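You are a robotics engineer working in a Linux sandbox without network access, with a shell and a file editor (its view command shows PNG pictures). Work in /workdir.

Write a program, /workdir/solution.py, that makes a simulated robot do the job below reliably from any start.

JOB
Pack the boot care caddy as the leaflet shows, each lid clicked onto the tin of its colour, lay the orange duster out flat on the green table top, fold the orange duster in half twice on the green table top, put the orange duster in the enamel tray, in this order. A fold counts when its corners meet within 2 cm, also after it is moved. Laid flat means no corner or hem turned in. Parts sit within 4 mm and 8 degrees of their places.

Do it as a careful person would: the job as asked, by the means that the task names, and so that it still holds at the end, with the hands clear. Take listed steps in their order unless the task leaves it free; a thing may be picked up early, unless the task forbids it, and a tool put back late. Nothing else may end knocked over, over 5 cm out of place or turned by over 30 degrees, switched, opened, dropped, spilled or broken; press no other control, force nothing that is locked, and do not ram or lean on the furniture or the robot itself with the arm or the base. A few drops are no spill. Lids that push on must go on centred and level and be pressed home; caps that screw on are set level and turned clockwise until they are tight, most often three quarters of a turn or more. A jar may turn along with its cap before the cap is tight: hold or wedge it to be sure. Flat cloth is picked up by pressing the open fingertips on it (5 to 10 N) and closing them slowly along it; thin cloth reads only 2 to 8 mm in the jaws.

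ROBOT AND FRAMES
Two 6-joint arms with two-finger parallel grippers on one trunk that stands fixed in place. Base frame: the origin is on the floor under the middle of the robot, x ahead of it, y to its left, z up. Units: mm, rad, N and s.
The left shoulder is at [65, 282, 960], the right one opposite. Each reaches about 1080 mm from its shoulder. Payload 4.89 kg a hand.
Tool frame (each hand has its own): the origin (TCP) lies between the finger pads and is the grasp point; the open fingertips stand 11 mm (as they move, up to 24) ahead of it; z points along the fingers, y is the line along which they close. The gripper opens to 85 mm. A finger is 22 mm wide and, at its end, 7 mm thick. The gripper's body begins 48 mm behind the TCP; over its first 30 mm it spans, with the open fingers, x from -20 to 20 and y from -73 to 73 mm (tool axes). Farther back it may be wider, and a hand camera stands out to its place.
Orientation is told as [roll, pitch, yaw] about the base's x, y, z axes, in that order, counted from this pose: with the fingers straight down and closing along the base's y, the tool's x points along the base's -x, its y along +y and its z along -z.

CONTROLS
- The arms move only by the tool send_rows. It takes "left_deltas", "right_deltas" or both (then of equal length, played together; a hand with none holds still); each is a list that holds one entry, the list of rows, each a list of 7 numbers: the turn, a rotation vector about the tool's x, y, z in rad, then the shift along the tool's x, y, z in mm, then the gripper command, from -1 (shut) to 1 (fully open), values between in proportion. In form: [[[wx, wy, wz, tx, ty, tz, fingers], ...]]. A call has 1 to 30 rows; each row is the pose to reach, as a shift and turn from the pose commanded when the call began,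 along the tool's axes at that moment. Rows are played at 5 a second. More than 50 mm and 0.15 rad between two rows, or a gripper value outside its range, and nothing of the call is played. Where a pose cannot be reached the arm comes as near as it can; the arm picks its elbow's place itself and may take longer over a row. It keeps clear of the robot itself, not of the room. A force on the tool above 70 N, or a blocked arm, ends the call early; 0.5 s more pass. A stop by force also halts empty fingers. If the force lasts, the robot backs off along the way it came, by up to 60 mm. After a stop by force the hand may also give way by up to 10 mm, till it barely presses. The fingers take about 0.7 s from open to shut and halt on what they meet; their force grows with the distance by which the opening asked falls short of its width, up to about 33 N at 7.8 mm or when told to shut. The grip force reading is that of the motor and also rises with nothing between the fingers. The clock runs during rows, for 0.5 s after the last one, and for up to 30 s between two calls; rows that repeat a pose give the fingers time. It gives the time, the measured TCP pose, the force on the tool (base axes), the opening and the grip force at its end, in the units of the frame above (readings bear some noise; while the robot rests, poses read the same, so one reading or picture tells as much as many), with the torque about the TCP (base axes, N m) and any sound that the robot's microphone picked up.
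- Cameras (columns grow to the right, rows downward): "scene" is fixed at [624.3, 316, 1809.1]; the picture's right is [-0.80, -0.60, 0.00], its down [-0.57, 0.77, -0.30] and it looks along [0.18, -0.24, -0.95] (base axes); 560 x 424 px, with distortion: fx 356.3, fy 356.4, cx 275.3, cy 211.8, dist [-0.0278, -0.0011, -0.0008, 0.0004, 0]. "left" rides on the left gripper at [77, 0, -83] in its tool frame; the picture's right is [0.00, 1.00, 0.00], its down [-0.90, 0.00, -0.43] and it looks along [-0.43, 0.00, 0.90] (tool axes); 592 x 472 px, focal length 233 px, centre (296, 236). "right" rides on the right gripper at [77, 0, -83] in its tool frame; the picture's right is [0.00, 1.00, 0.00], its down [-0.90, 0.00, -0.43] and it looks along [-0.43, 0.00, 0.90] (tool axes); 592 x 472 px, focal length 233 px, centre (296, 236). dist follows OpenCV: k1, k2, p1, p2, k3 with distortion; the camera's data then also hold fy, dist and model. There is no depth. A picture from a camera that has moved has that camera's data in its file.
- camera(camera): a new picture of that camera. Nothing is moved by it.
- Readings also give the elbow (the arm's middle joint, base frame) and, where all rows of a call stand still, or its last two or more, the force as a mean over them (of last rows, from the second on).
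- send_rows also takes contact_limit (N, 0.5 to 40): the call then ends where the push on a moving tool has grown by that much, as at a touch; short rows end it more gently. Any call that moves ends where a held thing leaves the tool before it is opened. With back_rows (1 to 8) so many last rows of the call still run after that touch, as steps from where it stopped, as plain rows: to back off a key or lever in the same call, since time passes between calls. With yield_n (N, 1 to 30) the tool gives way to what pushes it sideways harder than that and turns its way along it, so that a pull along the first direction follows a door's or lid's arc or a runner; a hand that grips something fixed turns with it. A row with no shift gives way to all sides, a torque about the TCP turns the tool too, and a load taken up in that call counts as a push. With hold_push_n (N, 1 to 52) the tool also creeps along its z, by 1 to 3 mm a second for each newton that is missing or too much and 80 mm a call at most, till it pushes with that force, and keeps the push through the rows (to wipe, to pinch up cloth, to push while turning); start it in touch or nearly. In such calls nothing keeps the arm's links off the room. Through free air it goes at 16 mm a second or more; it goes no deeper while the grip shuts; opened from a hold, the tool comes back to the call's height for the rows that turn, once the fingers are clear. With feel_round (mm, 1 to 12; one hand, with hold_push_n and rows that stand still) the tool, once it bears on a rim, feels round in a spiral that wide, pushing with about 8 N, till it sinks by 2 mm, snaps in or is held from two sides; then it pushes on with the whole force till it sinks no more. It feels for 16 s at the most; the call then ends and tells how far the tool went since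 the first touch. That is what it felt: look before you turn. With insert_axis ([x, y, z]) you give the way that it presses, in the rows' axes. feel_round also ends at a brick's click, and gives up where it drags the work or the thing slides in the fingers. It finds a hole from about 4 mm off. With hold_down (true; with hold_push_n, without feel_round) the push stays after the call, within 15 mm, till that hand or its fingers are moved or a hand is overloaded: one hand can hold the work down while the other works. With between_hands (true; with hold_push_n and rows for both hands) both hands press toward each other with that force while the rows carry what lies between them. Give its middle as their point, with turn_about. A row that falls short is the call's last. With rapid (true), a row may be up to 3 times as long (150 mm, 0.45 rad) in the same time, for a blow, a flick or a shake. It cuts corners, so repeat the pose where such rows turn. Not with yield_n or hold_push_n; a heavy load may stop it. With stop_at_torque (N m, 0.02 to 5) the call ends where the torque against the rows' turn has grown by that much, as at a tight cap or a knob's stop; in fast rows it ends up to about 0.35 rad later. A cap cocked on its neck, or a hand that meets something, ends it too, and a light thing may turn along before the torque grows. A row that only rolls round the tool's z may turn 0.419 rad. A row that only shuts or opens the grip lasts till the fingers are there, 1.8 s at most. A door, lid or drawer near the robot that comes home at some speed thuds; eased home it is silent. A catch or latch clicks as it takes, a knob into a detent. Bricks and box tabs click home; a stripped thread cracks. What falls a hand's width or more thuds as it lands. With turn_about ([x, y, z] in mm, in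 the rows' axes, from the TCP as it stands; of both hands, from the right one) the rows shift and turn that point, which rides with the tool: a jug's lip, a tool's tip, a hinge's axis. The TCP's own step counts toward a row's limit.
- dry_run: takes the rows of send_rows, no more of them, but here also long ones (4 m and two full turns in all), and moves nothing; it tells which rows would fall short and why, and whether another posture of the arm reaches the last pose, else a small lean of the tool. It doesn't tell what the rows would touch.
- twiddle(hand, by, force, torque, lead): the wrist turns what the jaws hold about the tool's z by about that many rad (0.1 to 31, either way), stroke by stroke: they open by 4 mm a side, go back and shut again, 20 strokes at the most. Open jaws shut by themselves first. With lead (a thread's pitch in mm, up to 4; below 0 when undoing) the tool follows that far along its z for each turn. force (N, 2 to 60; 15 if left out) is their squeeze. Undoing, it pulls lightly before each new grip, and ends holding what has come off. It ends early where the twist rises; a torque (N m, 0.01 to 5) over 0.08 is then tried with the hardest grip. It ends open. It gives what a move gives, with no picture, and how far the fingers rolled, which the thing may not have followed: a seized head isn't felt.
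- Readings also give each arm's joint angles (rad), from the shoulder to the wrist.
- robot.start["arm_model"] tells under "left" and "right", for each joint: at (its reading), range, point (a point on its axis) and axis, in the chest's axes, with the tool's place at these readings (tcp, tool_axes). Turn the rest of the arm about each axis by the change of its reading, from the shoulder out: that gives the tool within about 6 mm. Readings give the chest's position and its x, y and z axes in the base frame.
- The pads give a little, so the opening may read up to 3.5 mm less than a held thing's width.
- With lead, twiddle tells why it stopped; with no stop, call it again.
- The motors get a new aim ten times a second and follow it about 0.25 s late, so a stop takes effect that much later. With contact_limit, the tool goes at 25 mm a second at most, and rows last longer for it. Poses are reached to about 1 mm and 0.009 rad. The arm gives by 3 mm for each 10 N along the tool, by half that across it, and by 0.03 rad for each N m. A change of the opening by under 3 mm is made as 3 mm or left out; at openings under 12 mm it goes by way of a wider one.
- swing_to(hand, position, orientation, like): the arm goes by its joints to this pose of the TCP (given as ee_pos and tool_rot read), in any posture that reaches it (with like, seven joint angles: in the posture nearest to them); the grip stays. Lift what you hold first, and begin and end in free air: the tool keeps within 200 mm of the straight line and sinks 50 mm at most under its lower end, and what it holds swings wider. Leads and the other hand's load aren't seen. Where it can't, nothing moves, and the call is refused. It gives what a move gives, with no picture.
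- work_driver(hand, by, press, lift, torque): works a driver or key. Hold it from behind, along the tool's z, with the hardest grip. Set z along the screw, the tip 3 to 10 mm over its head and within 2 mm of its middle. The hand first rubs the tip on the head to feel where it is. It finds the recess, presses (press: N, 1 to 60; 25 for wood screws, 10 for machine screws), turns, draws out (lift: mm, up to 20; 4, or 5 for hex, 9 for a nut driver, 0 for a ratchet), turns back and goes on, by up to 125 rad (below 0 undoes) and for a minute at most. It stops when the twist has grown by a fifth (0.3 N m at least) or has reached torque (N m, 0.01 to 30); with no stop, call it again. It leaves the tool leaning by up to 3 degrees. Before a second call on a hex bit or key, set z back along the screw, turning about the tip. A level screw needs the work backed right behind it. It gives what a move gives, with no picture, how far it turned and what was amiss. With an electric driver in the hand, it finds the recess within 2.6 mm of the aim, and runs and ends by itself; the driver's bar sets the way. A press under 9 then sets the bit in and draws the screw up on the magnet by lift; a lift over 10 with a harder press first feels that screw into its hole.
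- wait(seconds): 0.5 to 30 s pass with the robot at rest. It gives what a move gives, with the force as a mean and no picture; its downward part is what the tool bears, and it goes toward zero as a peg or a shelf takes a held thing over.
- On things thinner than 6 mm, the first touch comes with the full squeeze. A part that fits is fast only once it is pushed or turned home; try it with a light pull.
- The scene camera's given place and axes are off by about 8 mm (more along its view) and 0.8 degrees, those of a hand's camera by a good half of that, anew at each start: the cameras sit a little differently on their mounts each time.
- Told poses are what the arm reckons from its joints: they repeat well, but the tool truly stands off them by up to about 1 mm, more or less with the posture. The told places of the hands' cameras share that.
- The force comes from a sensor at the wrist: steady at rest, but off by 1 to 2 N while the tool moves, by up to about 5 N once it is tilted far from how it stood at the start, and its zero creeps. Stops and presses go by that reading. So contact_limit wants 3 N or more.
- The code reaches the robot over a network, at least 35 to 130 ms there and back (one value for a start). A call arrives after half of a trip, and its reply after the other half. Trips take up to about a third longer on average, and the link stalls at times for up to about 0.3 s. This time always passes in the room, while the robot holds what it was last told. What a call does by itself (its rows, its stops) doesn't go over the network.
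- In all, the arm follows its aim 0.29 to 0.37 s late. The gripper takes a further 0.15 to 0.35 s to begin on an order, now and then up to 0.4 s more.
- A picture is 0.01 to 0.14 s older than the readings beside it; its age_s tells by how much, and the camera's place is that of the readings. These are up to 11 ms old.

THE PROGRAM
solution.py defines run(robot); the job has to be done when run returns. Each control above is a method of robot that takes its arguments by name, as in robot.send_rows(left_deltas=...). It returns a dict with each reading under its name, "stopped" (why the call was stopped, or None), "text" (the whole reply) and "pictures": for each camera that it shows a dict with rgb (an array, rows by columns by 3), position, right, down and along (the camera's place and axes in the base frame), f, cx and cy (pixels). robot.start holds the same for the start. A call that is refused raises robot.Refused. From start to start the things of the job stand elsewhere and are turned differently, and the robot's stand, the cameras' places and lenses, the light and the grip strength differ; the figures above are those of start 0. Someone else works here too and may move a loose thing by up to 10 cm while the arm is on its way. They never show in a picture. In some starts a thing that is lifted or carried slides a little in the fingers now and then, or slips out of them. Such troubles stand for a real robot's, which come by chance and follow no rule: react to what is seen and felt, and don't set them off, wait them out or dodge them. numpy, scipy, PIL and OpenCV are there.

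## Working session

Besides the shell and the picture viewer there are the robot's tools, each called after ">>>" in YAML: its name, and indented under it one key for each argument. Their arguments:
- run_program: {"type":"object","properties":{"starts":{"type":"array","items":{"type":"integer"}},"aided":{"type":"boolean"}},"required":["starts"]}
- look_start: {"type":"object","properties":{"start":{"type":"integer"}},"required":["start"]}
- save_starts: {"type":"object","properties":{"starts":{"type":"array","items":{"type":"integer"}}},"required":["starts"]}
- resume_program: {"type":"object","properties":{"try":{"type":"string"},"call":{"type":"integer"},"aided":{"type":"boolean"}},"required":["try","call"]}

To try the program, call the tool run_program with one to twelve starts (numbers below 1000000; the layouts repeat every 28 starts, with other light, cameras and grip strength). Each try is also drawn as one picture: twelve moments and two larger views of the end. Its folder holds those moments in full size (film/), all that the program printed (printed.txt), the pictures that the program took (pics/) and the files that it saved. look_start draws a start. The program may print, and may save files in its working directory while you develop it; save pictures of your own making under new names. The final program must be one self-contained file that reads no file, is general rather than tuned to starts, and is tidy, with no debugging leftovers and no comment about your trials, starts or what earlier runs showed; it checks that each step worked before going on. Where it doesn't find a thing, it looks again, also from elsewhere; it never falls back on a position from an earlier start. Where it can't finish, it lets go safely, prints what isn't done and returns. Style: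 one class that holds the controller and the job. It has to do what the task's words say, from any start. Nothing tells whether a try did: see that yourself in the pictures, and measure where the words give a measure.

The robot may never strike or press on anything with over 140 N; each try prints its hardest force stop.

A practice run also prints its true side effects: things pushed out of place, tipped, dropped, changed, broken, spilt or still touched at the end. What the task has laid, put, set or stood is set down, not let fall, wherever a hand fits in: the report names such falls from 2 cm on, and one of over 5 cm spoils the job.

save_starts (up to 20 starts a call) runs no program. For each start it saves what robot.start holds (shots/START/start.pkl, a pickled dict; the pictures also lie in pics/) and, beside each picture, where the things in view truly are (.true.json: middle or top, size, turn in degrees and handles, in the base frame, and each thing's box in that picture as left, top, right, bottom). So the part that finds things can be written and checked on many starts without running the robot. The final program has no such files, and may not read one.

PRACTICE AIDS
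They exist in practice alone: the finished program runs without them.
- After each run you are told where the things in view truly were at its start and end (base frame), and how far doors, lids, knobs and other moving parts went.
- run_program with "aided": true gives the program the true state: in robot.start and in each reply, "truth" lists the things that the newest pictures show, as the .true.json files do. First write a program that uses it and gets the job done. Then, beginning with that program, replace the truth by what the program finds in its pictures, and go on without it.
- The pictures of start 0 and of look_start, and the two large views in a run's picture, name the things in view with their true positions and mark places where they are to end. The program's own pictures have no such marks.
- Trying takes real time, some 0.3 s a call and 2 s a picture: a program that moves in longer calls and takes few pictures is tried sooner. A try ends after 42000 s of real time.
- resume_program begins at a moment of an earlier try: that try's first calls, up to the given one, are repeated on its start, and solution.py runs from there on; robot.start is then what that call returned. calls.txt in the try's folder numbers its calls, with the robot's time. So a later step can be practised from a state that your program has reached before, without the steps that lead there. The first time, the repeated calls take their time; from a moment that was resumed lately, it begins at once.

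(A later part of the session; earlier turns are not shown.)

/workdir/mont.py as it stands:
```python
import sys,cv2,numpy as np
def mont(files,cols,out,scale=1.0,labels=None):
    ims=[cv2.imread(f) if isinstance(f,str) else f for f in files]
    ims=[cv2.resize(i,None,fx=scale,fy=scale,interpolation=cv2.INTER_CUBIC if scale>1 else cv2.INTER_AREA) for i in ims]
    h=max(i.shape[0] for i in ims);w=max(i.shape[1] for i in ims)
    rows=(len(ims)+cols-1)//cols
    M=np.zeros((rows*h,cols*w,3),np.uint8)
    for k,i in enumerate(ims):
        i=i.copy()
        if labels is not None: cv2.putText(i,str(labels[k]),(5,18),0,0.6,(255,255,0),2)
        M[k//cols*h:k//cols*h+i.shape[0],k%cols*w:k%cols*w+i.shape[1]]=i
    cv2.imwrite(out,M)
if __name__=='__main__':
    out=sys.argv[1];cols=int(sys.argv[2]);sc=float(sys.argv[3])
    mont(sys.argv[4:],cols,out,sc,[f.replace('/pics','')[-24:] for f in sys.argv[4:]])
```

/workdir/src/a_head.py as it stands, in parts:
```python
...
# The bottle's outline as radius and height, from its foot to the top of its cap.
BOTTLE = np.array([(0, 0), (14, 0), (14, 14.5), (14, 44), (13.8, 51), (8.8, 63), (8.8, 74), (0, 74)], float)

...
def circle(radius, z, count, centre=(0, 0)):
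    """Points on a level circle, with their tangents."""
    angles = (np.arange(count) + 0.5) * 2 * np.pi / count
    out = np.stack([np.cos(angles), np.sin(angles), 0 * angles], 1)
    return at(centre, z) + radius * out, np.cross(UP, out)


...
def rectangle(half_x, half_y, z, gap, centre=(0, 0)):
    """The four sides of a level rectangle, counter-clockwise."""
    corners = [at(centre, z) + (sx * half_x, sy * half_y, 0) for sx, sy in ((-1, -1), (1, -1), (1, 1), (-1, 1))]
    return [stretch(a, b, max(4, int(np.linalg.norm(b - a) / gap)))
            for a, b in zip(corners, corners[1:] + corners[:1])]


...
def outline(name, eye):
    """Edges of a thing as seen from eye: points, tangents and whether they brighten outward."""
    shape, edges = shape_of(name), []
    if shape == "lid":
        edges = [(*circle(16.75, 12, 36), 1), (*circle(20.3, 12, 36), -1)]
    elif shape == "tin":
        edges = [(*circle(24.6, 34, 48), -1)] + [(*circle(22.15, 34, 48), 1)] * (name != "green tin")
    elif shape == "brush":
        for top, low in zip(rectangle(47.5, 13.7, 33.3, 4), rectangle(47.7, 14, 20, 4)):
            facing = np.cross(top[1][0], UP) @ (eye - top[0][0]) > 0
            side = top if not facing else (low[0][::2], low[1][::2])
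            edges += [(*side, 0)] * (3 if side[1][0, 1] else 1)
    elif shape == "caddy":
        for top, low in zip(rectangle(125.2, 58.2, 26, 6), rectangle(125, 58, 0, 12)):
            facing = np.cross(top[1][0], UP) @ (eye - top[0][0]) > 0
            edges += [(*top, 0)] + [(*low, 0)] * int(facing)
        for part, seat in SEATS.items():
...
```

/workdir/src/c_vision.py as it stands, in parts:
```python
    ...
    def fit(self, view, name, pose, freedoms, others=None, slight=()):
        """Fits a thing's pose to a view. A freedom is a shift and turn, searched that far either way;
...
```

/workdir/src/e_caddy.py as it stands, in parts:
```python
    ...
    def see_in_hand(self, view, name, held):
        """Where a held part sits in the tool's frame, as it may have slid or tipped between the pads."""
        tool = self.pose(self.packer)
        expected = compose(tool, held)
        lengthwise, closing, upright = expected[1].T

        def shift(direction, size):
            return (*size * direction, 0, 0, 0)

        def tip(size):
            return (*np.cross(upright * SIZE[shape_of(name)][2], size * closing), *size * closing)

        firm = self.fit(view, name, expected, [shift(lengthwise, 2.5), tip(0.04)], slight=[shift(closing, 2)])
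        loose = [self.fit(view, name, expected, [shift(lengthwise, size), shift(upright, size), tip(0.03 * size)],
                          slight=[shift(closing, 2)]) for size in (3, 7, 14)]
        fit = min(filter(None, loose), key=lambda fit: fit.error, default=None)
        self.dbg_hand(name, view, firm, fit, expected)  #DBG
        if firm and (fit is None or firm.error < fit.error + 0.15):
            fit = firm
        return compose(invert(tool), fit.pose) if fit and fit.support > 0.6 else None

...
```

```bash
cd /workdir; cat dev/t6.py; python3 dev/t6.py 007_start0 007_start6 007_start26 007_start27 007_start16 2>&1 | cut -c1-220
```

```text
from off import *
for run in sys.argv[1:]:
    R=replay(run); print(run)
    for c,e in R.items():
        if e['camera']!='left' or 'left' not in e['mount']: continue
        j,v=restore(e); tool=j.pose('left')
        for n in SEATS:
            t=e['truth'].get(n)
            if t and t['call']==c and t['centre'][2]>800 and n not in e['packed']:
                sh=shape_of(n); ax=tool[1][:,1]; up=unit(UP-ax*(UP@ax)); A=np.array([np.cross(ax,up),ax,up]).T
                p=(np.array(t['centre'])-up*SIZE[sh][2]/2,A)
                def show(name,view,firm,fit,exp):
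                    print(f'  {c} {n:13}',t['tilt'],*[f'| e {f.error:.2f} s {f.support:.2f} {(f.pose[0]-exp[0])@A} {np.degrees(Rotation.from_matrix(f.pose[1]@A.T).as_rotvec()@ax):4.1f}' if f else None for f in(firm,fit)],end='')
                j.dbg_hand=show; h=j.see_in_hand(v,n,compose(invert(tool),p))
                j.dbg_caddy=lambda v,f:print(' | caddy',f and (f'{f.support:.2f} {len(f.local)}',(f.pose[0]-tpose(e['truth'][CADDY],CADDY)[0])[:2]@A[:2,:2]))
                j.see_caddy(v,{**{k:x for k,x in j.things.items() if k!=CADDY},n:p})
007_start0
  16 black tin     1 | e 0.49 s 0.89 [ 0.06 -0.69  0.  ]  0.2 | e 0.49 s 0.88 [-0.73 -0.69  0.56]  0.6 | caddy ('0.94 261', array([ 0.46, -0.64]))
  28 red tin       3 | e 0.52 s 0.95 [ 1.2  -0.56  0.  ] -3.7 | e 0.48 s 0.92 [-0.82 -0.46  1.37] -2.4 | caddy ('0.94 261', array([ 0.54, -0.76]))
  40 green tin     0 | e 0.19 s 0.99 [-0.22 -1.36  0.  ] -1.0 | e 0.18 s 0.99 [ 0.21 -1.36 -0.3 ] -1.3 | caddy ('0.93 236', array([ 0.54, -0.9 ]))
  52 black lid     0 | e 0.20 s 1.00 [-0.7  -1.09  0.  ]  0.3 | e 0.18 s 1.00 [ 0.14 -1.13 -0.75] -0.4 | caddy ('1.00 132', array([-0.01, -0.99]))
  66 red lid       0 | e 0.24 s 1.00 [-0.47 -0.81 -0.  ]  0.8 | e 0.23 s 1.00 [ 0.19 -0.84 -0.61]  0.2 | caddy ('1.00 174', array([ 0.06, -1.  ]))
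  80 green lid     0 | e 0.23 s 1.00 [-0.24 -0.83 -0.  ]  0.0 | e 0.22 s 1.00 [ 0.1  -0.85 -0.31] -0.2 | caddy ('0.99 188', array([ 0.  , -0.85]))
  94 black brush   2 | e 0.30 s 0.98 [-1.17  0.08  0.  ]  1.0 | e 0.28 s 0.98 [-1.36  0.08  0.23]  1.2 | caddy ('1.00 70', array([-0.73, -0.73]))
  106 yellow brush  0 | e 0.31 s 0.91 [-1.44  0.17 -0.  ]  0.5 | e 0.27 s 0.93 [-1.42  0.16  0.07]  0.5 | caddy ('0.99 91', array([-0.61, -0.63]))
  118 oil bottle    1 | e 0.52 s 0.80 [ 1.14 -1.39  0.  ] -2.0 | e 0.51 s 0.80 [ 1.22 -1.41 -0.22] -1.8 | caddy ('0.86 144', array([ 0.15, -1.19]))
007_start6
  16 black tin     0 | e 0.45 s 0.86 [0.86 0.96 0.  ]  0.1 | e 0.46 s 0.86 [0.31 0.98 0.4 ]  0.4 | caddy ('0.98 229', array([0.51, 0.83]))
  28 red tin       1 | e 0.48 s 0.87 [ 0.87  0.33 -0.  ] -1.0 | e 0.46 s 0.88 [0.14 0.33 0.54] -0.5 | caddy ('0.98 189', array([0.52, 0.71]))
  40 green tin     1 | e 0.18 s 1.00 [ 1.42  0.46 -0.  ] -1.7 | e 0.16 s 1.00 [0.07 0.51 1.03] -0.8 | caddy ('0.98 171', array([0.69, 0.52]))
  52 black lid     0 | e 0.13 s 1.00 [0.69 0.3  0.  ]  0.4 | e 0.13 s 1.00 [ 1.    0.29 -0.29]  0.1 | caddy ('0.92 153', array([0.15, 0.51]))
  66 red lid       1 | e 0.17 s 1.00 [-0.06 -0.26 -0.  ]  1.0 | e 0.13 s 1.00 [ 0.5  -0.27 -0.59]  0.4 | caddy ('0.96 197', array([-0.13,  0.35]))
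  80 green lid     1 | e 0.21 s 1.00 [0.06 0.11 0.  ]  1.3 | e 0.12 s 1.00 [ 0.94  0.08 -0.93]  0.3 | caddy ('0.98 158', array([ 0.27, -0.22]))
  94 black brush   9 | e 0.36 s 0.93 [-0.25  0.7  -0.  ]  3.6 | e 0.39 s 0.93 [ 2.9  -0.12 -4.65] -3.4 | caddy None
  96 black brush   9 | e 0.48 s 0.80 [-1.43 -0.05 -0.  ] -1.1 | e 0.37 s 0.93 [ 1.66  0.49 -4.68] -1.4 | caddy None
  98 black brush   9 | e 0.58 s 0.77 [-0.97 -0.39 -0.  ] -2.7 | e 0.39 s 0.94 [ 2.63  0.07 -5.36] -2.8 | caddy None
  110 yellow brush  7 | e 0.21 s 1.00 [-0.04 -0.35 -0.  ]  1.6 | e 0.18 s 1.00 [-0.33 -0.34  0.37]  2.3 | caddy ('1.00 56', array([-0.02, -0.51]))
  112 yellow brush  8 | e 0.29 s 0.94 [0.37 0.49 0.  ] -0.7 | e 0.23 s 0.94 [ 0.54  0.49 -0.34] -1.0 | caddy ('1.00 55', array([-0.2 , -0.29]))
  114 yellow brush  8 | e 0.23 s 0.99 [ 0.48 -0.3  -0.  ] -1.6 | e 0.23 s 0.99 [ 0.48 -0.3  -0.01] -1.6 | caddy ('1.00 55', array([-0.38, -0.23]))
  126 oil bottle    0 | e 0.59 s 0.87 [ 1.24  0.23 -0.  ] -0.8 | e 0.58 s 0.86 [ 1.42  0.19 -0.81] -0.1 | caddy ('0.97 74', array([ 0.29, -0.54]))
007_start26
  22 black tin     1 | e 0.63 s 0.87 [ 0.4   0.96 -0.  ] -0.9 | e 0.59 s 0.90 [-2.4   0.72  2.32]  3.1 | caddy ('0.96 207', array([-0.83,  0.63]))
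  34 red tin       1 | e 0.65 s 0.85 [1.2  0.03 0.  ] -2.1 | e 0.54 s 0.86 [-2.37 -0.02  2.51]  1.2 | caddy ('0.94 174', array([-0.64,  0.97]))
  46 green tin     1 | e 0.19 s 1.00 [-1.04 -0.27 -0.  ]  2.3 | e 0.18 s 1.00 [-0.35 -0.27 -0.61]  1.4 | caddy ('0.99 124', array([-0.53,  0.95]))
  58 black lid     0 | e 0.30 s 1.00 [ 1.05 -0.12  0.  ] -1.6 | e 0.11 s 1.00 [-0.44 -0.18  1.47] -0.1 | caddy ('0.83 109', array([-0.82,  1.19]))
  72 red lid       2 | e 0.27 s 1.00 [-0.06  0.16  0.  ] -2.4 | e 0.16 s 1.00 [-0.87  0.14  0.86] -1.5 | caddy ('0.83 135', array([-1.22,  1.3 ]))
  86 green lid     1 | e 0.29 s 1.00 [ 0.98  0.2  -0.  ] -0.7 | e 0.13 s 1.00 [-0.38  0.16  1.4 ]  0.6 | caddy ('0.95 146', array([-1.14,  1.13]))
  109 black brush   0 | e 0.41 s 0.93 [-0.81 -0.15  0.  ] -0.6 | e 0.25 s 0.96 [ 1.66  0.47 -2.79] -3.5 | caddy ('0.90 67', array([-0.96,  0.89]))
  121 yellow brush  0 | e 0.59 s 0.75 [-0.85  0.29 -0.  ] -2.3 | e 0.23 s 0.94 [-1.59  0.24  1.89]  1.4 | caddy ('0.88 89', array([-1.03,  0.84]))
  133 oil bottle    1 | e 0.67 s 0.71 [0.29 0.37 0.  ]  0.3 | e 0.56 s 0.75 [0.03 0.3  1.02] -0.5 | caddy ('0.95 57', array([-0.76,  1.1 ]))
  135 oil bottle    2 | e 0.60 s 0.77 [-0.63  0.67 -0.  ]  2.3 | e 0.50 s 0.79 [-0.86  0.59  0.93]  1.7 | caddy ('0.94 55', array([-0.74,  1.21]))
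  137 oil bottle    2 | e 0.59 s 0.75 [-1.35  0.3  -0.  ]  2.1 | e 0.55 s 0.77 [-1.59  0.25  0.7 ]  1.7 | caddy ('0.91 57', array([-0.88,  1.1 ]))
007_start27
  16 black tin     0 | e 0.50 s 0.96 [ 0.41 -0.72  0.  ] -1.0 | e 0.49 s 0.94 [-1.26 -0.79  1.3 ]  0.2 | caddy ('1.00 245', array([ 0.2 , -0.73]))
  28 red tin       0 | e 0.54 s 0.98 [ 1.08 -0.99 -0.  ] -2.1 | e 0.48 s 0.94 [-1.27 -0.96  1.76] -0.1 | caddy ('1.00 234', array([ 0.32, -0.67]))
  40 green tin     0 | e 0.13 s 1.00 [0.41 0.06 0.  ] -1.1 | e 0.12 s 1.00 [-0.11  0.04  0.4 ] -0.7 | caddy ('1.00 208', array([ 0.48, -0.37]))
  52 black lid     0 | e 0.17 s 1.00 [ 0.76 -0.3  -0.  ]  0.0 | e 0.17 s 1.00 [ 0.7  -0.3   0.05]  0.1 | caddy ('1.00 154', array([ 0.14, -0.61]))
  66 red lid       0 | e 0.20 s 1.00 [ 1.92 -0.36 -0.  ] -0.9 | e 0.17 s 1.00 [ 1.26 -0.34  0.7 ] -0.2 | caddy ('1.00 149', array([ 0.86, -0.56]))
  80 green lid     1 | e 0.19 s 1.00 [ 0.72 -0.5   0.  ]  1.0 | e 0.17 s 1.00 [ 0.95 -0.51 -0.25]  0.7 | caddy ('0.99 136', array([ 0.9 , -0.75]))
  94 black brush   0 | e 0.28 s 0.99 [-1.08  0.38  0.  ]  0.9 | e 0.20 s 0.96 [ 7.07 -0.38 -5.65]  2.8 | caddy ('0.98 68', array([-1.05, -0.03]))
  110 yellow brush  0 | e 0.38 s 0.88 [-0.24  0.44  0.  ] -1.5 | e 0.22 s 0.99 [-0.74  0.66  1.4 ]  1.2 | caddy ('1.00 51', array([1.17, 0.34]))
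  112 yellow brush  2 | e 0.37 s 0.89 [-0.63  0.51  0.  ] -2.3 | e 0.29 s 0.92 [-1.39  0.61  0.86] -1.5 | caddy ('1.00 53', array([1.21, 0.17]))
  114 yellow brush  1 | e 0.23 s 1.00 [-0.51 -0.19  0.  ]  0.1 | e 0.19 s 1.00 [-0.95 -0.18  0.49]  0.4 | caddy ('0.98 54', array([1.21, 0.09]))
  126 oil bottle    1 | e 0.55 s 0.80 [ 2.68  0.72 -0.  ] -1.2 | e 0.47 s 0.78 [ 3.73  0.7  -1.53] -0.4 | caddy ('1.00 56', array([1.73, 0.03]))
007_start16
  25 black tin     0 | e 0.56 s 0.85 [0.31 0.91 0.  ] -0.7 | e 0.50 s 0.86 [-1.71  0.92  1.55]  0.6 | caddy ('0.92 206', array([-0.51,  0.92]))
  37 red tin       0 | e 0.54 s 0.86 [1.06 0.42 0.  ] -0.8 | e 0.50 s 0.85 [-1.53  0.5   1.95]  1.0 | caddy ('0.90 228', array([-0.09,  1.03]))
  49 green tin     1 | e 0.24 s 0.93 [ 0.18  0.75 -0.  ] -1.4 | e 0.23 s 0.93 [-0.02  0.73  0.15] -1.3 | caddy ('0.99 176', array([-0.63,  0.93]))
  61 black lid     0 | e 0.16 s 1.00 [0.22 0.88 0.  ]  0.4 | e 0.14 s 1.00 [ 0.6   0.88 -0.38] -0.0 | caddy ('0.90 134', array([-0.71,  1.  ]))
  75 red lid       0 | e 0.17 s 1.00 [0.22 0.59 0.  ] -0.2 | e 0.17 s 1.00 [0.16 0.59 0.06] -0.1 | caddy ('0.90 193', array([-0.92,  1.39]))
  89 green lid     0 | e 0.20 s 1.00 [ 0.46  0.37 -0.  ] -0.5 | e 0.21 s 1.00 [0.21 0.37 0.24] -0.2 | caddy ('0.97 153', array([-0.58,  0.94]))
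  103 black brush   0 | e 0.53 s 0.81 [-2.12 -0.06 -0.  ]  1.2 | e 0.29 s 0.97 [ 3.75  0.18 -4.09]  1.7 | caddy ('0.94 70', array([-0.9 ,  0.36]))
```

```bash
cd /workdir; ls runs/004_start8 runs/004_start8/pics | head -80; cat dev/e2.py; cat runs/004_start8/printed.txt | cut -c1-330 | head -70; ls -t v | head -50
```

```text
runs/004_start8:
calls.txt
film
film.png
pics
printed.txt
solution.py

runs/004_start8/pics:
000_left.json
000_left.png
000_right.json
000_right.png
000_scene.json
000_scene.png
004_right.json
004_right.png
008_right.json
008_right.png
010_right.json
010_right.png
013_scene.json
013_scene.png
017_left.json
017_left.png
018_scene.json
018_scene.png
019_right.json
019_right.png
021_left.json
021_left.png
027_scene.json
027_scene.png
029_scene.json
029_scene.png
033_right.json
033_right.png
def run(robot):
    x=X(robot); t0=time.time()
    def D(tag):
        d=x.truth().get('orange duster'); print(tag,round(time.time()-t0),d,flush=True)
    D('start')
    x.go('right',[850,-330,850],toolR(0,0.1),g=0.2)
    x.go('right',[850,-330,760],toolR(0,0.1),contact_limit=6)
    x.pic('right'); D('down')
    x.go('right',[850,-330,745],toolR(0,0.1),contact_limit=6)
    p,R=x.cmd['right']
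    o=x.rows({'right':[(p,R,g) for g in np.linspace(0.1,-1,10)]+[(p,R,-1)]*3},hold_push_n=6); x.show('right'); print(o['text'])
    x.pic('right'); D('shut')
    x.go('right',[850,-330,900],step=30); x.pic('right'); D('up')
    x.go('right',[800,-330,1200],step=30); x.pic('scene'); D('up')
    x.go('right',[750,-100,1200],toolR(0,0),step=30,hold=5); 
    x.go('left',[700,250,1020],Rz(-np.pi/2)@toolR(0,1.1)); x.pic('left'); D('hang')
    x.pic('scene'); x.pic('right'); D('hang')
    x.go('right',None,toolR(1.5,0),hold=3); x.pic('left'); D('hang')
    x.go('left',[600,300,1100],toolR(0,0))
    x.go('right',[950,-100,1100],toolR(0,0.4),step=30); 
    x.go('right',[900,-100,1000],toolR(0,0.3),step=20); x.pic('scene'); D('lay')
    x.go('right',[620,-60,780],toolR(0,0),step=20); x.pic('scene'); D('lay')
    x.go('right',g=1,hold=5); x.go('right',[750,-60,1000]); x.pic('right'); D('end')
start 0 {'name': 'orange duster', 'centre': [934.0, -309.0, 762.0], 'corners': [[1022.0, -264.0, 752.0], [912.0, -195.0, 745.0], [806.0, -321.0, 773.0], [994.0, -357.0, 766.0]], 'top_z': 808.0, 'own_corners': [[1014.0, -253.0, 749.0], [1022.0, -307.0, 744.0], [833.0, -292.0, 741.0], [912.0, -195.0, 745.0]], 'lies_open': 0.3}
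 right t 2.9 [849.7, -330.6, 850.4] [-0.003, -0.098, 0.001] err [-0.3 -0.6  0.4] F [-0.3, -0.2, 0.2] w 51.1 gf 0.1 q [-0.058, 0.81, 0.0, 1.215, 2.122, 1.569, -0.059]
STOP stopped in row 4 (right hand): the force on the tool changed by as much as was asked; the commanded pose now lies on the row's line, as far along as the tool got
 right t 7.4 [850.4, -330.3, 763.8] [-0.002, -0.098, 0.001] err [0. 0. 0.] F [-0.4, 0.0, 1.7] w 51.1 gf 0.6 q [-0.058, 0.92, 0.0, 1.255, 2.272, 1.567, -0.059]
down 28 {'name': 'orange duster', 'centre': [934.0, -310.0, 761.0], 'corners': [[1023.0, -269.0, 752.0], [912.0, -195.0, 745.0], [817.0, -330.0, 752.0], [993.0, -360.0, 767.0]], 'top_z': 806.0, 'own_corners': [[1016.0, -257.0, 749.0], [1024.0, -309.0, 744.0], [827.0, -289.0, 741.0], [912.0, -195.0, 745.0]], 'lies_open': 0.3}
STOP stopped in row 1 (right hand): the force on the tool changed by as much as was asked; the commanded pose now lies on the row's line, as far along as the tool got
 right t 8.5 [850.6, -329.8, 763.6] [-0.002, -0.098, 0.001] err [0. 0. 0.] F [-0.5, -1.0, 2.1] w 51.1 gf 0.3 q [-0.058, 0.922, 0.0, 1.253, 2.271, 1.566, -0.059]
STOP None
 right t 13.2 [850.6, -329.9, 766.7] [-0.002, -0.096, 0.003] err [0. 0. 0.] F [0.2, -0.1, 5.5] w 2.3 gf 37.4 q [-0.058, 0.916, 0.0, 1.251, 2.264, 1.566, -0.059]
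time_s: 13.2
left_ee_pos: [582.7, 250.5, 1089.3]
left_tool_rot: [0.0, 0.0, 0.0]
left_contact_force: [1.0, 0.8, 0.5]
left_mean force: [0.75, 0.9, 0.44]
left_moment: [-0.11, 0.14, -0.02]
left_width: 85.0
left_grasp_force: 0.1
left_joint angles: [0.068, 0.105, 0.0, 1.597, 1.702, 1.571, 0.068]
left_elbow: [103.9, 409.9, 1383.0]
right_ee_pos: [850.6, -329.9, 766.7]
right_tool_rot: [-0.002, -0.096, 0.003]
right_contact_force: [0.2, -0.1, 5.5]
right_mean force: [0.02, 0.37, 6.7]
right_moment: [-0.03, 0.04, -0.02]
right_width: 2.3
right_grasp_force: 37.4
right_joint angles: [-0.058, 0.916, 0.0, 1.251, 2.264, 1.566, -0.059]
right_elbow: [396.9, -432.0, 1218.0]
right joints allow a turn about the tool's z of: [2.967, -2.967]
chest position: [-0.2, -0.0, 960.0]
chest axes: [[1.0, 0.0, 0.0001], [0.0, 1.0, 0.0], [-0.0001, 0.0, 1.0]]
shut 94 {'name': 'orange duster', 'centre': [932.0, -311.0, 761.0], 'corners': [[1024.0, -271.0, 752.0], [912.0, -195.0, 745.0], [815.0, -329.0, 741.0], [993.0, -362.0, 767.0]], 'top_z': 805.0, 'own_corners': [[1018.0, -259.0, 750.0], [1024.0, -309.0, 744.0], [831.0, -308.0, 741.0], [912.0, -195.0, 745.0]], 'lies_open': 0.28}
 right t 15.1 [849.2, -330.1, 897.3] [-0.002, -0.098, 0.001] err [-0.8 -0.1 -2.7] F [0.1, 0.1, -0.6] w 2.3 gf 36.8 q [-0.058, 0.761, 0.0, 1.173, 2.032, 1.566, -0.059]
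up 120 {'name': 'orange duster', 'centre': [922.0, -315.0, 801.0], 'corners': [[1043.0, -295.0, 755.0], [874.0, -223.0, 744.0], [811.0, -327.0, 893.0], [1005.0, -363.0, 746.0]], 'top_z': 895.0, 'own_corners': [[1043.0, -295.0, 755.0], [1005.0, -363.0, 746.0], [835.0, -326.0, 842.0], [874.0, -223.0, 744.0]], 'lies_open': 0.23}
 right t 18.3 [798.0, -329.9, 1197.5] [-0.002, -0.098, 0.001] err [-2.   0.1 -2.5] F [0.3, 0.0, -0.3] w 2.3 gf 36.8 q [-0.061, 0.579, 0.0, 0.7, 1.377, 1.566, -0.063]
up 155 {'name': 'orange duster', 'centre': [833.0, -331.0, 1062.0], 'corners': [[903.0, -353.0, 905.0], [800.0, -267.0, 991.0], [759.0, -327.0, 1193.0], [869.0, -380.0, 940.0]], 'top_z': 1195.0, 'own_corners': [[899.0, -345.0, 894.0], [814.0, -366.0, 975.0], [784.0, -322.0, 1143.0], [826.0, -343.0, 985.0]], 'lies_open': 0.12}
 right t 21.6 [748.4, -99.8, 1197.0] [-0.002, -0.005, -0.002] err [-1.6  0.2 -3. ] F [0.5, -0.3, 0.1] w 2.3 gf 36.9 q [0.258, 0.763, 0.0, 0.354, 1.122, 1.574, 0.262]
 left t 25.5 [699.3, 249.7, 1019.9] [0.004, -1.105, -1.571] err [-0.7 -0.3 -0.1] F [-0.8, 2.0, -0.2] w 85.0 gf 0.1 q [-0.283, 0.447, 0.0, 1.564, 1.51, 0.538, -2.14]
hang 236 {'name': 'orange duster', 'centre': [777.0, -100.0, 1059.0], 'corners': [[840.0, -120.0, 899.0], [768.0, -32.0, 979.0], [709.0, -97.0, 1196.0], [797.0, -151.0, 944.0]], 'top_z': 1197.0, 'own_corners': [[837.0, -112.0, 888.0], [755.0, -136.0, 973.0], [730.0, -91.0, 1145.0], [767.0, -113.0, 982.0]], 'lies_open': 0.11}
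hang 239 {'name': 'orange duster', 'centre': [777.0, -100.0, 1059.0], 'corners': [[841.0, -121.0, 899.0], [769.0, -32.0, 979.0], [709.0, -97.0, 1196.0], [797.0, -151.0, 944.0]], 'top_z': 1197.0, 'own_corners': [[838.0, -113.0, 888.0], [755.0, -136.0, 973.0], [730.0, -91.0, 1144.0], [767.0, -113.0, 982.0]], 'lies_open': 0.11}
 right t 29.3 [748.4, -99.8, 1197.0] [-0.005, 0.0, 1.496] err [-1.6  0.2 -3. ] F [0.4, -0.1, 0.0] w 2.3 gf 36.9 q [0.258, 0.763, 0.0, 0.354, 1.122, 1.573, -1.237]
hang 286 {'name': 'orange duster', 'centre': [749.0, -71.0, 1059.0], 'corners': [[801.0, -43.0, 935.0], [775.0, -9.0, 899.0], [682.0, -98.0, 990.0], [743.0, -137.0, 1180.0]], 'top_z': 1195.0, 'own_corners': [[767.0, -12.0, 888.0], [779.0, -95.0, 971.0], [739.0, -119.0, 1143.0], [757.0, -78.0, 981.0]], 'lies_open': 0.11}
 left t 33.3 [599.5, 299.5, 1100.5] [0.0, -0.005, -0.003] err [-0.5 -0.5  0.5] F [1.4, 0.1, 0.0] w 85.0 gf 0.1 q [-0.026, 0.106, 0.0, 1.567, 1.679, 1.569, -0.03]
 right t 36.7 [947.8, -100.6, 1097.2] [0.004, -0.405, -0.002] err [-2.2 -0.6 -2.8] F [-0.1, -1.0, 1.2] w 2.3 gf 36.9 q [0.225, 1.133, 0.0, 0.072, 1.6, 1.655, 0.208]
 right t 38.7 [899.3, -100.1, 997.5] [-0.002, -0.305, 0.002] err [-0.7 -0.1 -2.5] F [-0.3, -0.7, 1.0] w 2.3 gf 36.4 q [0.234, 0.901, 0.0, 0.735, 1.934, 1.642, 0.222]
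lay 400 {'name': 'orange duster', 'centre': [947.0, -96.0, 869.0], 'corners': [[1049.0, -111.0, 741.0], [1028.0, -73.0, 753.0], [867.0, -87.0, 972.0], [877.0, -109.0, 974.0]], 'top_z': 997.0, 'own_corners': [[1021.0, -116.0, 743.0], [926.0, -134.0, 781.0], [900.0, -88.0, 942.0], [938.0, -109.0, 790.0]], 'lies_open': 0.14}
 right t 43.3 [619.8, -59.9, 776.1] [-0.003, -0.002, 0.0] err [-0.2  0.1 -3.9] F [0.1, 0.3, 0.0] w 2.3 gf 36.9 q [0.37, 0.684, 0.0, 1.649, 2.335, 1.574, 0.37]
lay 453 {'name': 'orange duster', 'centre': [748.0, -75.0, 750.0], 'corners': [[942.0, -75.0, 741.0], [854.0, 4.0, 750.0], [582.0, -60.0, 755.0], [610.0, -87.0, 749.0]], 'top_z': 774.0, 'own_corners': [[942.0, -75.0, 741.0], [811.0, -158.0, 751.0], [610.0, -87.0, 749.0], [794.0, -109.0, 741.0]], 'lies_open': 0.41}
 right t 46.2 [619.6, -60.0, 776.3] [-0.003, -0.002, 0.002] err [-0.4  0.  -3.7] F [-0.2, -0.1, 0.2] w 85.0 gf 0.1 q [0.37, 0.684, 0.0, 1.651, 2.335, 1.574, 0.368]
 right t 48.5 [748.9, -60.3, 996.7] [-0.003, -0.002, 0.002] err [-1.1 -0.3 -3.3] F [-0.1, 0.0, 0.0] w 85.0 gf 0.0 q [0.309, 0.707, 0.0, 0.977, 1.684, 1.574, 0.307]
end 475 {'name': 'orange duster', 'centre': [748.0, -75.0, 749.0], 'corners': [[942.0, -75.0, 741.0], [854.0, 4.0, 750.0], [572.0, -58.0, 754.0], [587.0, -76.0, 741.0]], 'top_z': 774.0, 'own_corners': [[942.0, -75.0, 741.0], [811.0, -158.0, 750.0], [612.0, -88.0, 741.0], [794.0, -109.0, 741.0]], 'lies_open': 0.42}
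a.png
b.png
c.png
```

```bash
cd /workdir; P=runs/004_start8/pics; python3 mont.py v/a.png 3 1 $P/004_right.png $P/010_right.png $P/017_left.png $P/021_left.png $P/029_scene.png $P/033_right.png
```

```text
(no output)
```

View /workdir/v/a.png

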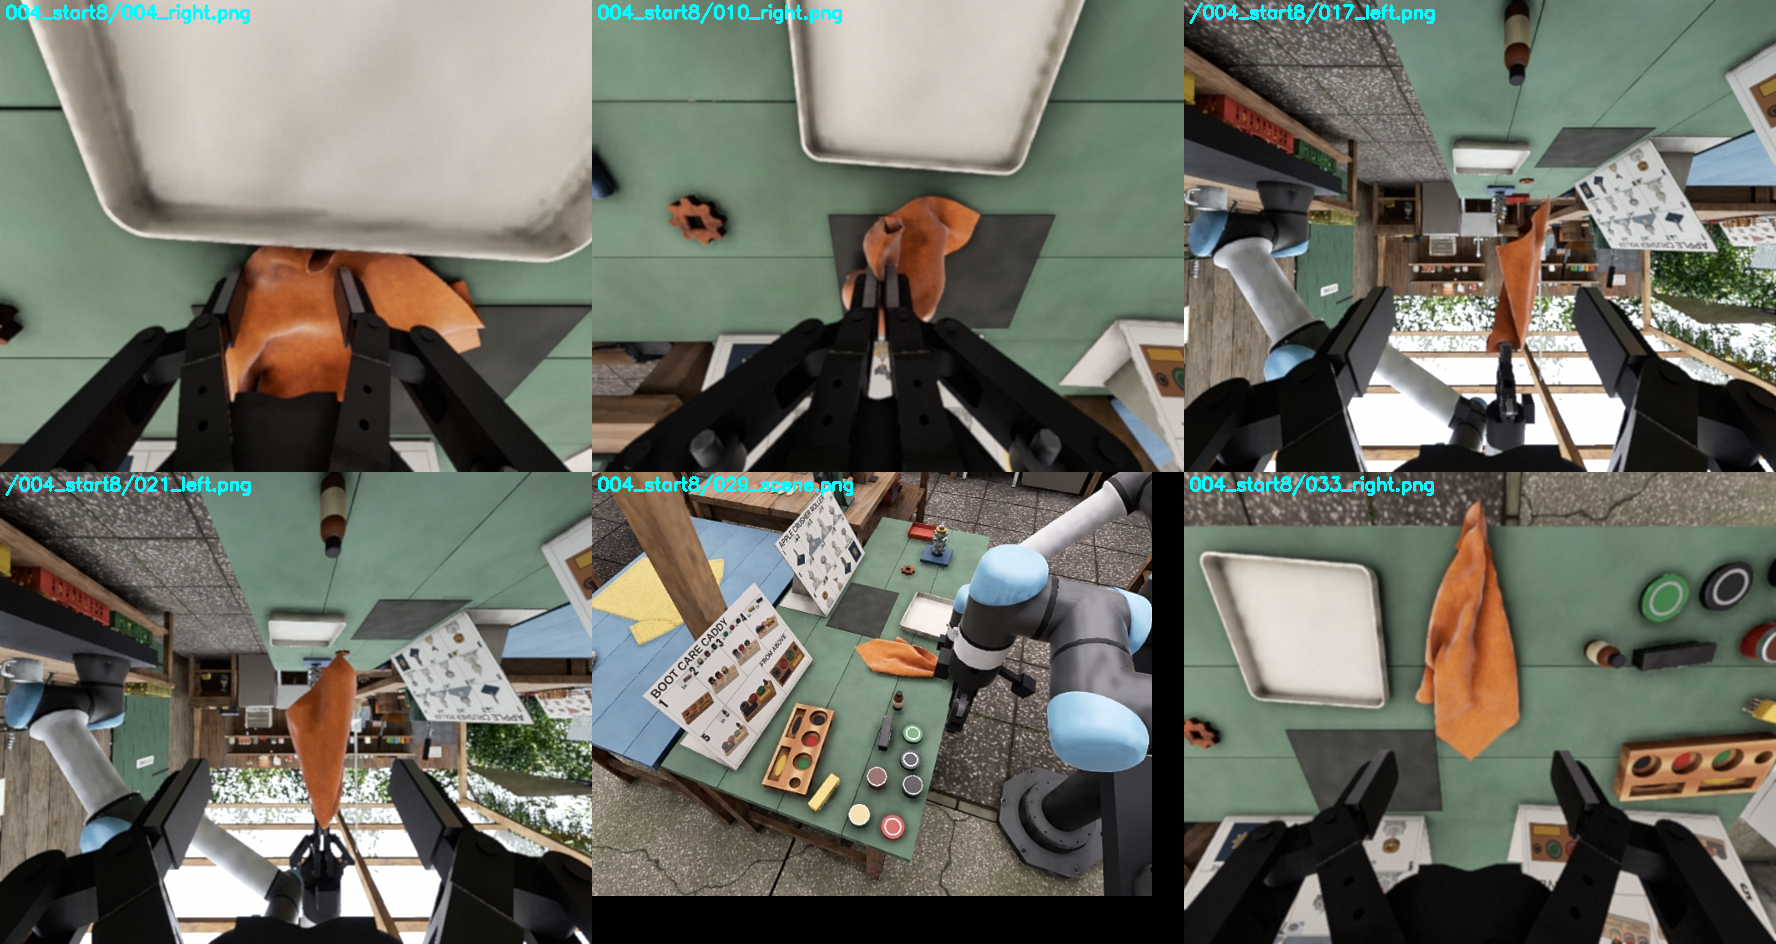

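```bash
cd /workdir; python3 - <<'E'
import re
p='src/a_head.py'; s=open(p).read()
s=s.replace("BOTTLE = np.array([(0, 0), (14, 0), (14, 14.5), (14, 44), (13.8, 51), (8.8, 63), (8.8, 74), (0, 74)], float)",
"BOTTLE = np.array([(0, 0.9), (14, 0.9), (14, 15.3), (14, 44), (13.8, 51), (8.8, 62.5), (8.8, 73.6), (0, 73.6)])")
s=s.replace("""        edges = [(*circle(24.6, 34, 48), -1)] + [(*circle(22.15, 34, 48), 1)] * (name != "green tin")""",
"""        far = np.linalg.norm(eye) > 170
        edges = [(*circle(24.6, 34, 48), -1)] + [(*circle(22.15, 34, 48), 1)] * int(far and name != "green tin")""")
s=s.replace("""        for top, low in zip(rectangle(47.5, 13.7, 33.3, 4), rectangle(47.7, 14, 20, 4)):""",
"""        bevel = 0.6 * (name == "black brush")
        for top, low in zip(rectangle(47.5, 13.7 - bevel, 33.3, 4), rectangle(47.7, 14, 20, 4)):""")
open(p,'w').write(s)
p='src/e_caddy.py'; s=open(p).read()
s=s.replace("""        firm = self.fit(view, name, expected, [shift(lengthwise, 2.5), tip(0.04)], slight=[shift(closing, 2)])
""","""        firm = self.fit(view, name, expected, [shift(lengthwise, 2.5)], slight=[shift(closing, 2)])
""")
open(p,'w').write(s)
E
python3 dev/t6.py 007_start0 007_start6 007_start26 007_start27 007_start16 2>&1 | grep -v lid| cut -c1-120
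```

```text
007_start0
  16 black tin     1 | e 0.24 s 1.00 [-0.48 -0.72 -0.  ]  0.0 | e 0.12 s 1.00 [ 0.78 -0.77 -0.65] -1.1 | caddy ('0.94 26
  28 red tin       3 | e 0.72 s 0.60 [ 0.18 -0.4   0.  ] -0.0 | e 0.13 s 1.00 [ 1.64 -0.57 -0.46] -4.6 | caddy ('0.94 26
  40 green tin     0 | e 0.45 s 0.96 [-0.95 -1.35  0.  ]  0.0 | e 0.18 s 0.99 [ 0.21 -1.36 -0.3 ] -1.3 | caddy ('0.93 23
  94 black brush   2 | e 0.45 s 0.89 [-1.56 -0.71  0.  ]  0.0 | e 0.49 s 0.88 [-3.75  0.14  3.16]  3.6 | caddy ('1.00 70
  106 yellow brush  0 | e 0.39 s 0.95 [-1.47  0.17 -0.  ]  0.0 | e 0.27 s 0.93 [-1.42  0.16  0.07]  0.5 | caddy ('0.99 9
  118 oil bottle    1 | e 0.56 s 0.80 [-0.18 -1.41 -0.  ] -0.0 | e 0.49 s 0.81 [ 0.27 -1.43  0.39] -1.3 | caddy ('0.86 1
007_start6
  16 black tin     0 | e 0.62 s 0.81 [-0.13  0.84  0.  ] -0.0 | e 0.21 s 1.00 [0.7  0.94 0.16] -1.2 | caddy ('0.98 229',
  28 red tin       1 | e 0.80 s 0.75 [-0.45  0.53 -0.  ] -0.0 | e 0.21 s 1.00 [0.48 0.31 0.25] -1.6 | caddy ('0.98 189',
  40 green tin     1 | e 0.76 s 0.71 [ 0.12  0.55 -0.  ] -0.0 | e 0.16 s 1.00 [0.07 0.51 1.03] -0.8 | caddy ('0.98 171',
  94 black brush   9 | e 0.56 s 0.70 [ 1.63 -0.01 -0.  ]  0.0 | e 0.22 s 1.00 [ 0.95 -0.05 -1.97]  1.1 | caddy None
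  96 black brush   9 | e 0.49 s 0.92 [-1.77  0.63  0.  ]  0.0 | e 0.26 s 1.00 [-0.09  0.44 -2.13]  2.8 | caddy None
  98 black brush   9 | e 0.83 s 0.74 [-1.44  0.26  0.  ]  0.0 | e 0.24 s 1.00 [ 0.49  0.19 -2.42]  2.4 | caddy None
  110 yellow brush  7 | e 0.44 s 0.77 [-0.64 -0.37  0.  ] -0.0 | e 0.18 s 1.00 [-0.33 -0.34  0.37]  2.3 | caddy ('1.00 5
  112 yellow brush  8 | e 0.41 s 0.94 [0.26 0.49 0.  ]  0.0 | e 0.23 s 0.94 [ 0.54  0.49 -0.34] -1.0 | caddy ('1.00 55',
  114 yellow brush  8 | e 0.38 s 0.79 [ 1.11 -0.29 -0.  ] -0.0 | e 0.23 s 0.99 [ 0.48 -0.3  -0.01] -1.6 | caddy ('1.00 5
  126 oil bottle    0 | e 0.61 s 0.85 [0.7 0.2 0. ]  0.0 | e 0.58 s 0.86 [ 0.66  0.21 -0.24]  0.3 | caddy ('0.97 74', ar
007_start26
  22 black tin     1 | e 0.46 s 0.96 [-0.05  0.98  0.  ]  0.0 | e 0.27 s 0.91 [-0.16  0.81 -0.53]  0.8 | caddy ('0.96 20
  34 red tin       1 | e 0.87 s 0.62 [-0.62 -0.14 -0.  ]  0.0 | e 0.17 s 0.97 [-1.09  0.    1.37] -0.5 | caddy ('0.94 17
  46 green tin     1 | e 0.54 s 0.93 [ 0.02 -0.16  0.  ] -0.0 | e 0.18 s 1.00 [-0.35 -0.27 -0.61]  1.4 | caddy ('0.99 12
  109 black brush   0 | e 0.53 s 0.95 [-0.94  0.4  -0.  ] -0.0 | e 0.34 s 0.94 [-0.48  0.41 -0.32] -0.9 | caddy ('0.90 6
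  121 yellow brush  0 | e 0.54 s 0.90 [-0.12  0.27  0.  ] -0.0 | e 0.23 s 0.94 [-1.59  0.24  1.89]  1.4 | caddy ('0.88 8
  133 oil bottle    1 | e 0.77 s 0.62 [ 0.19  0.4  -0.  ]  0.0 | e 0.57 s 0.74 [-0.73  0.27  1.68] -0.2 | caddy ('0.95 5
  135 oil bottle    2 | e 0.79 s 0.51 [-0.36  0.36  0.  ] -0.0 | e 0.51 s 0.79 [-1.61  0.57  1.58]  2.0 | caddy ('0.94 5
  137 oil bottle    2 | e 0.85 s 0.52 [-1.01  0.07  0.  ] -0.0 | e 0.58 s 0.76 [-2.39  0.22  1.38]  2.1 | caddy ('0.91 5
007_start27
  16 black tin     0 | e 0.58 s 0.91 [-0.81 -0.84 -0.  ] -0.0 | e 0.09 s 1.00 [-0.21 -0.85  0.29] -1.1 | caddy ('1.00 24
  28 red tin       0 | e 0.97 s 0.58 [ 0.02 -1.03 -0.  ]  0.0 | e 0.12 s 1.00 [-0.37 -0.99  0.91] -1.4 | caddy ('1.00 23
  40 green tin     0 | e 0.44 s 1.00 [-0.35  0.04  0.  ] -0.0 | e 0.12 s 1.00 [-0.11  0.04  0.4 ] -0.7 | caddy ('1.00 20
  94 black brush   0 | e 0.56 s 0.81 [-1.56 -0.29  0.  ] -0.0 | e 0.24 s 0.96 [-0.28 -0.2   2.16]  7.1 | caddy ('0.98 68
  110 yellow brush  0 | e 0.40 s 0.92 [0.4  0.47 0.  ]  0.0 | e 0.22 s 0.99 [-0.74  0.66  1.4 ]  1.2 | caddy ('1.00 51',
  112 yellow brush  2 | e 0.64 s 0.74 [0.35 0.6  0.  ]  0.0 | e 0.29 s 0.92 [-1.39  0.61  0.86] -1.5 | caddy ('1.00 53',
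  114 yellow brush  1 | e 0.25 s 1.00 [-0.52 -0.19  0.  ] -0.0 | e 0.19 s 1.00 [-0.95 -0.18  0.49]  0.4 | caddy ('0.98 5
  126 oil bottle    1 | e 0.55 s 0.78 [ 1.41  0.7  -0.  ]  0.0 | e 0.43 s 0.81 [ 2.38  0.72 -1.14]  0.4 | caddy ('1.00 5
007_start16
  25 black tin     0 | e 0.48 s 0.91 [0.2  1.17 0.  ]  0.0 | e 0.15 s 0.97 [ 1.88  0.9  -1.57] -0.5 | caddy ('0.92 206',
  37 red tin       0 | e 0.34 s 0.96 [0.96 0.56 0.  ]  0.0 | e 0.27 s 0.93 [0.57 0.42 0.27] -1.5 | caddy ('0.90 228', ar
  49 green tin     1 | e 0.69 s 0.75 [ 0.01  0.91 -0.  ]  0.0 | e 0.23 s 0.93 [-0.02  0.73  0.15] -1.3 | caddy ('0.99 17
  103 black brush   0 | e 0.51 s 0.77 [-3.04  0.39  0.  ] -0.0 | e 0.27 s 0.96 [-3.02  0.24  1.08]  2.2 | caddy ('0.94 7
```

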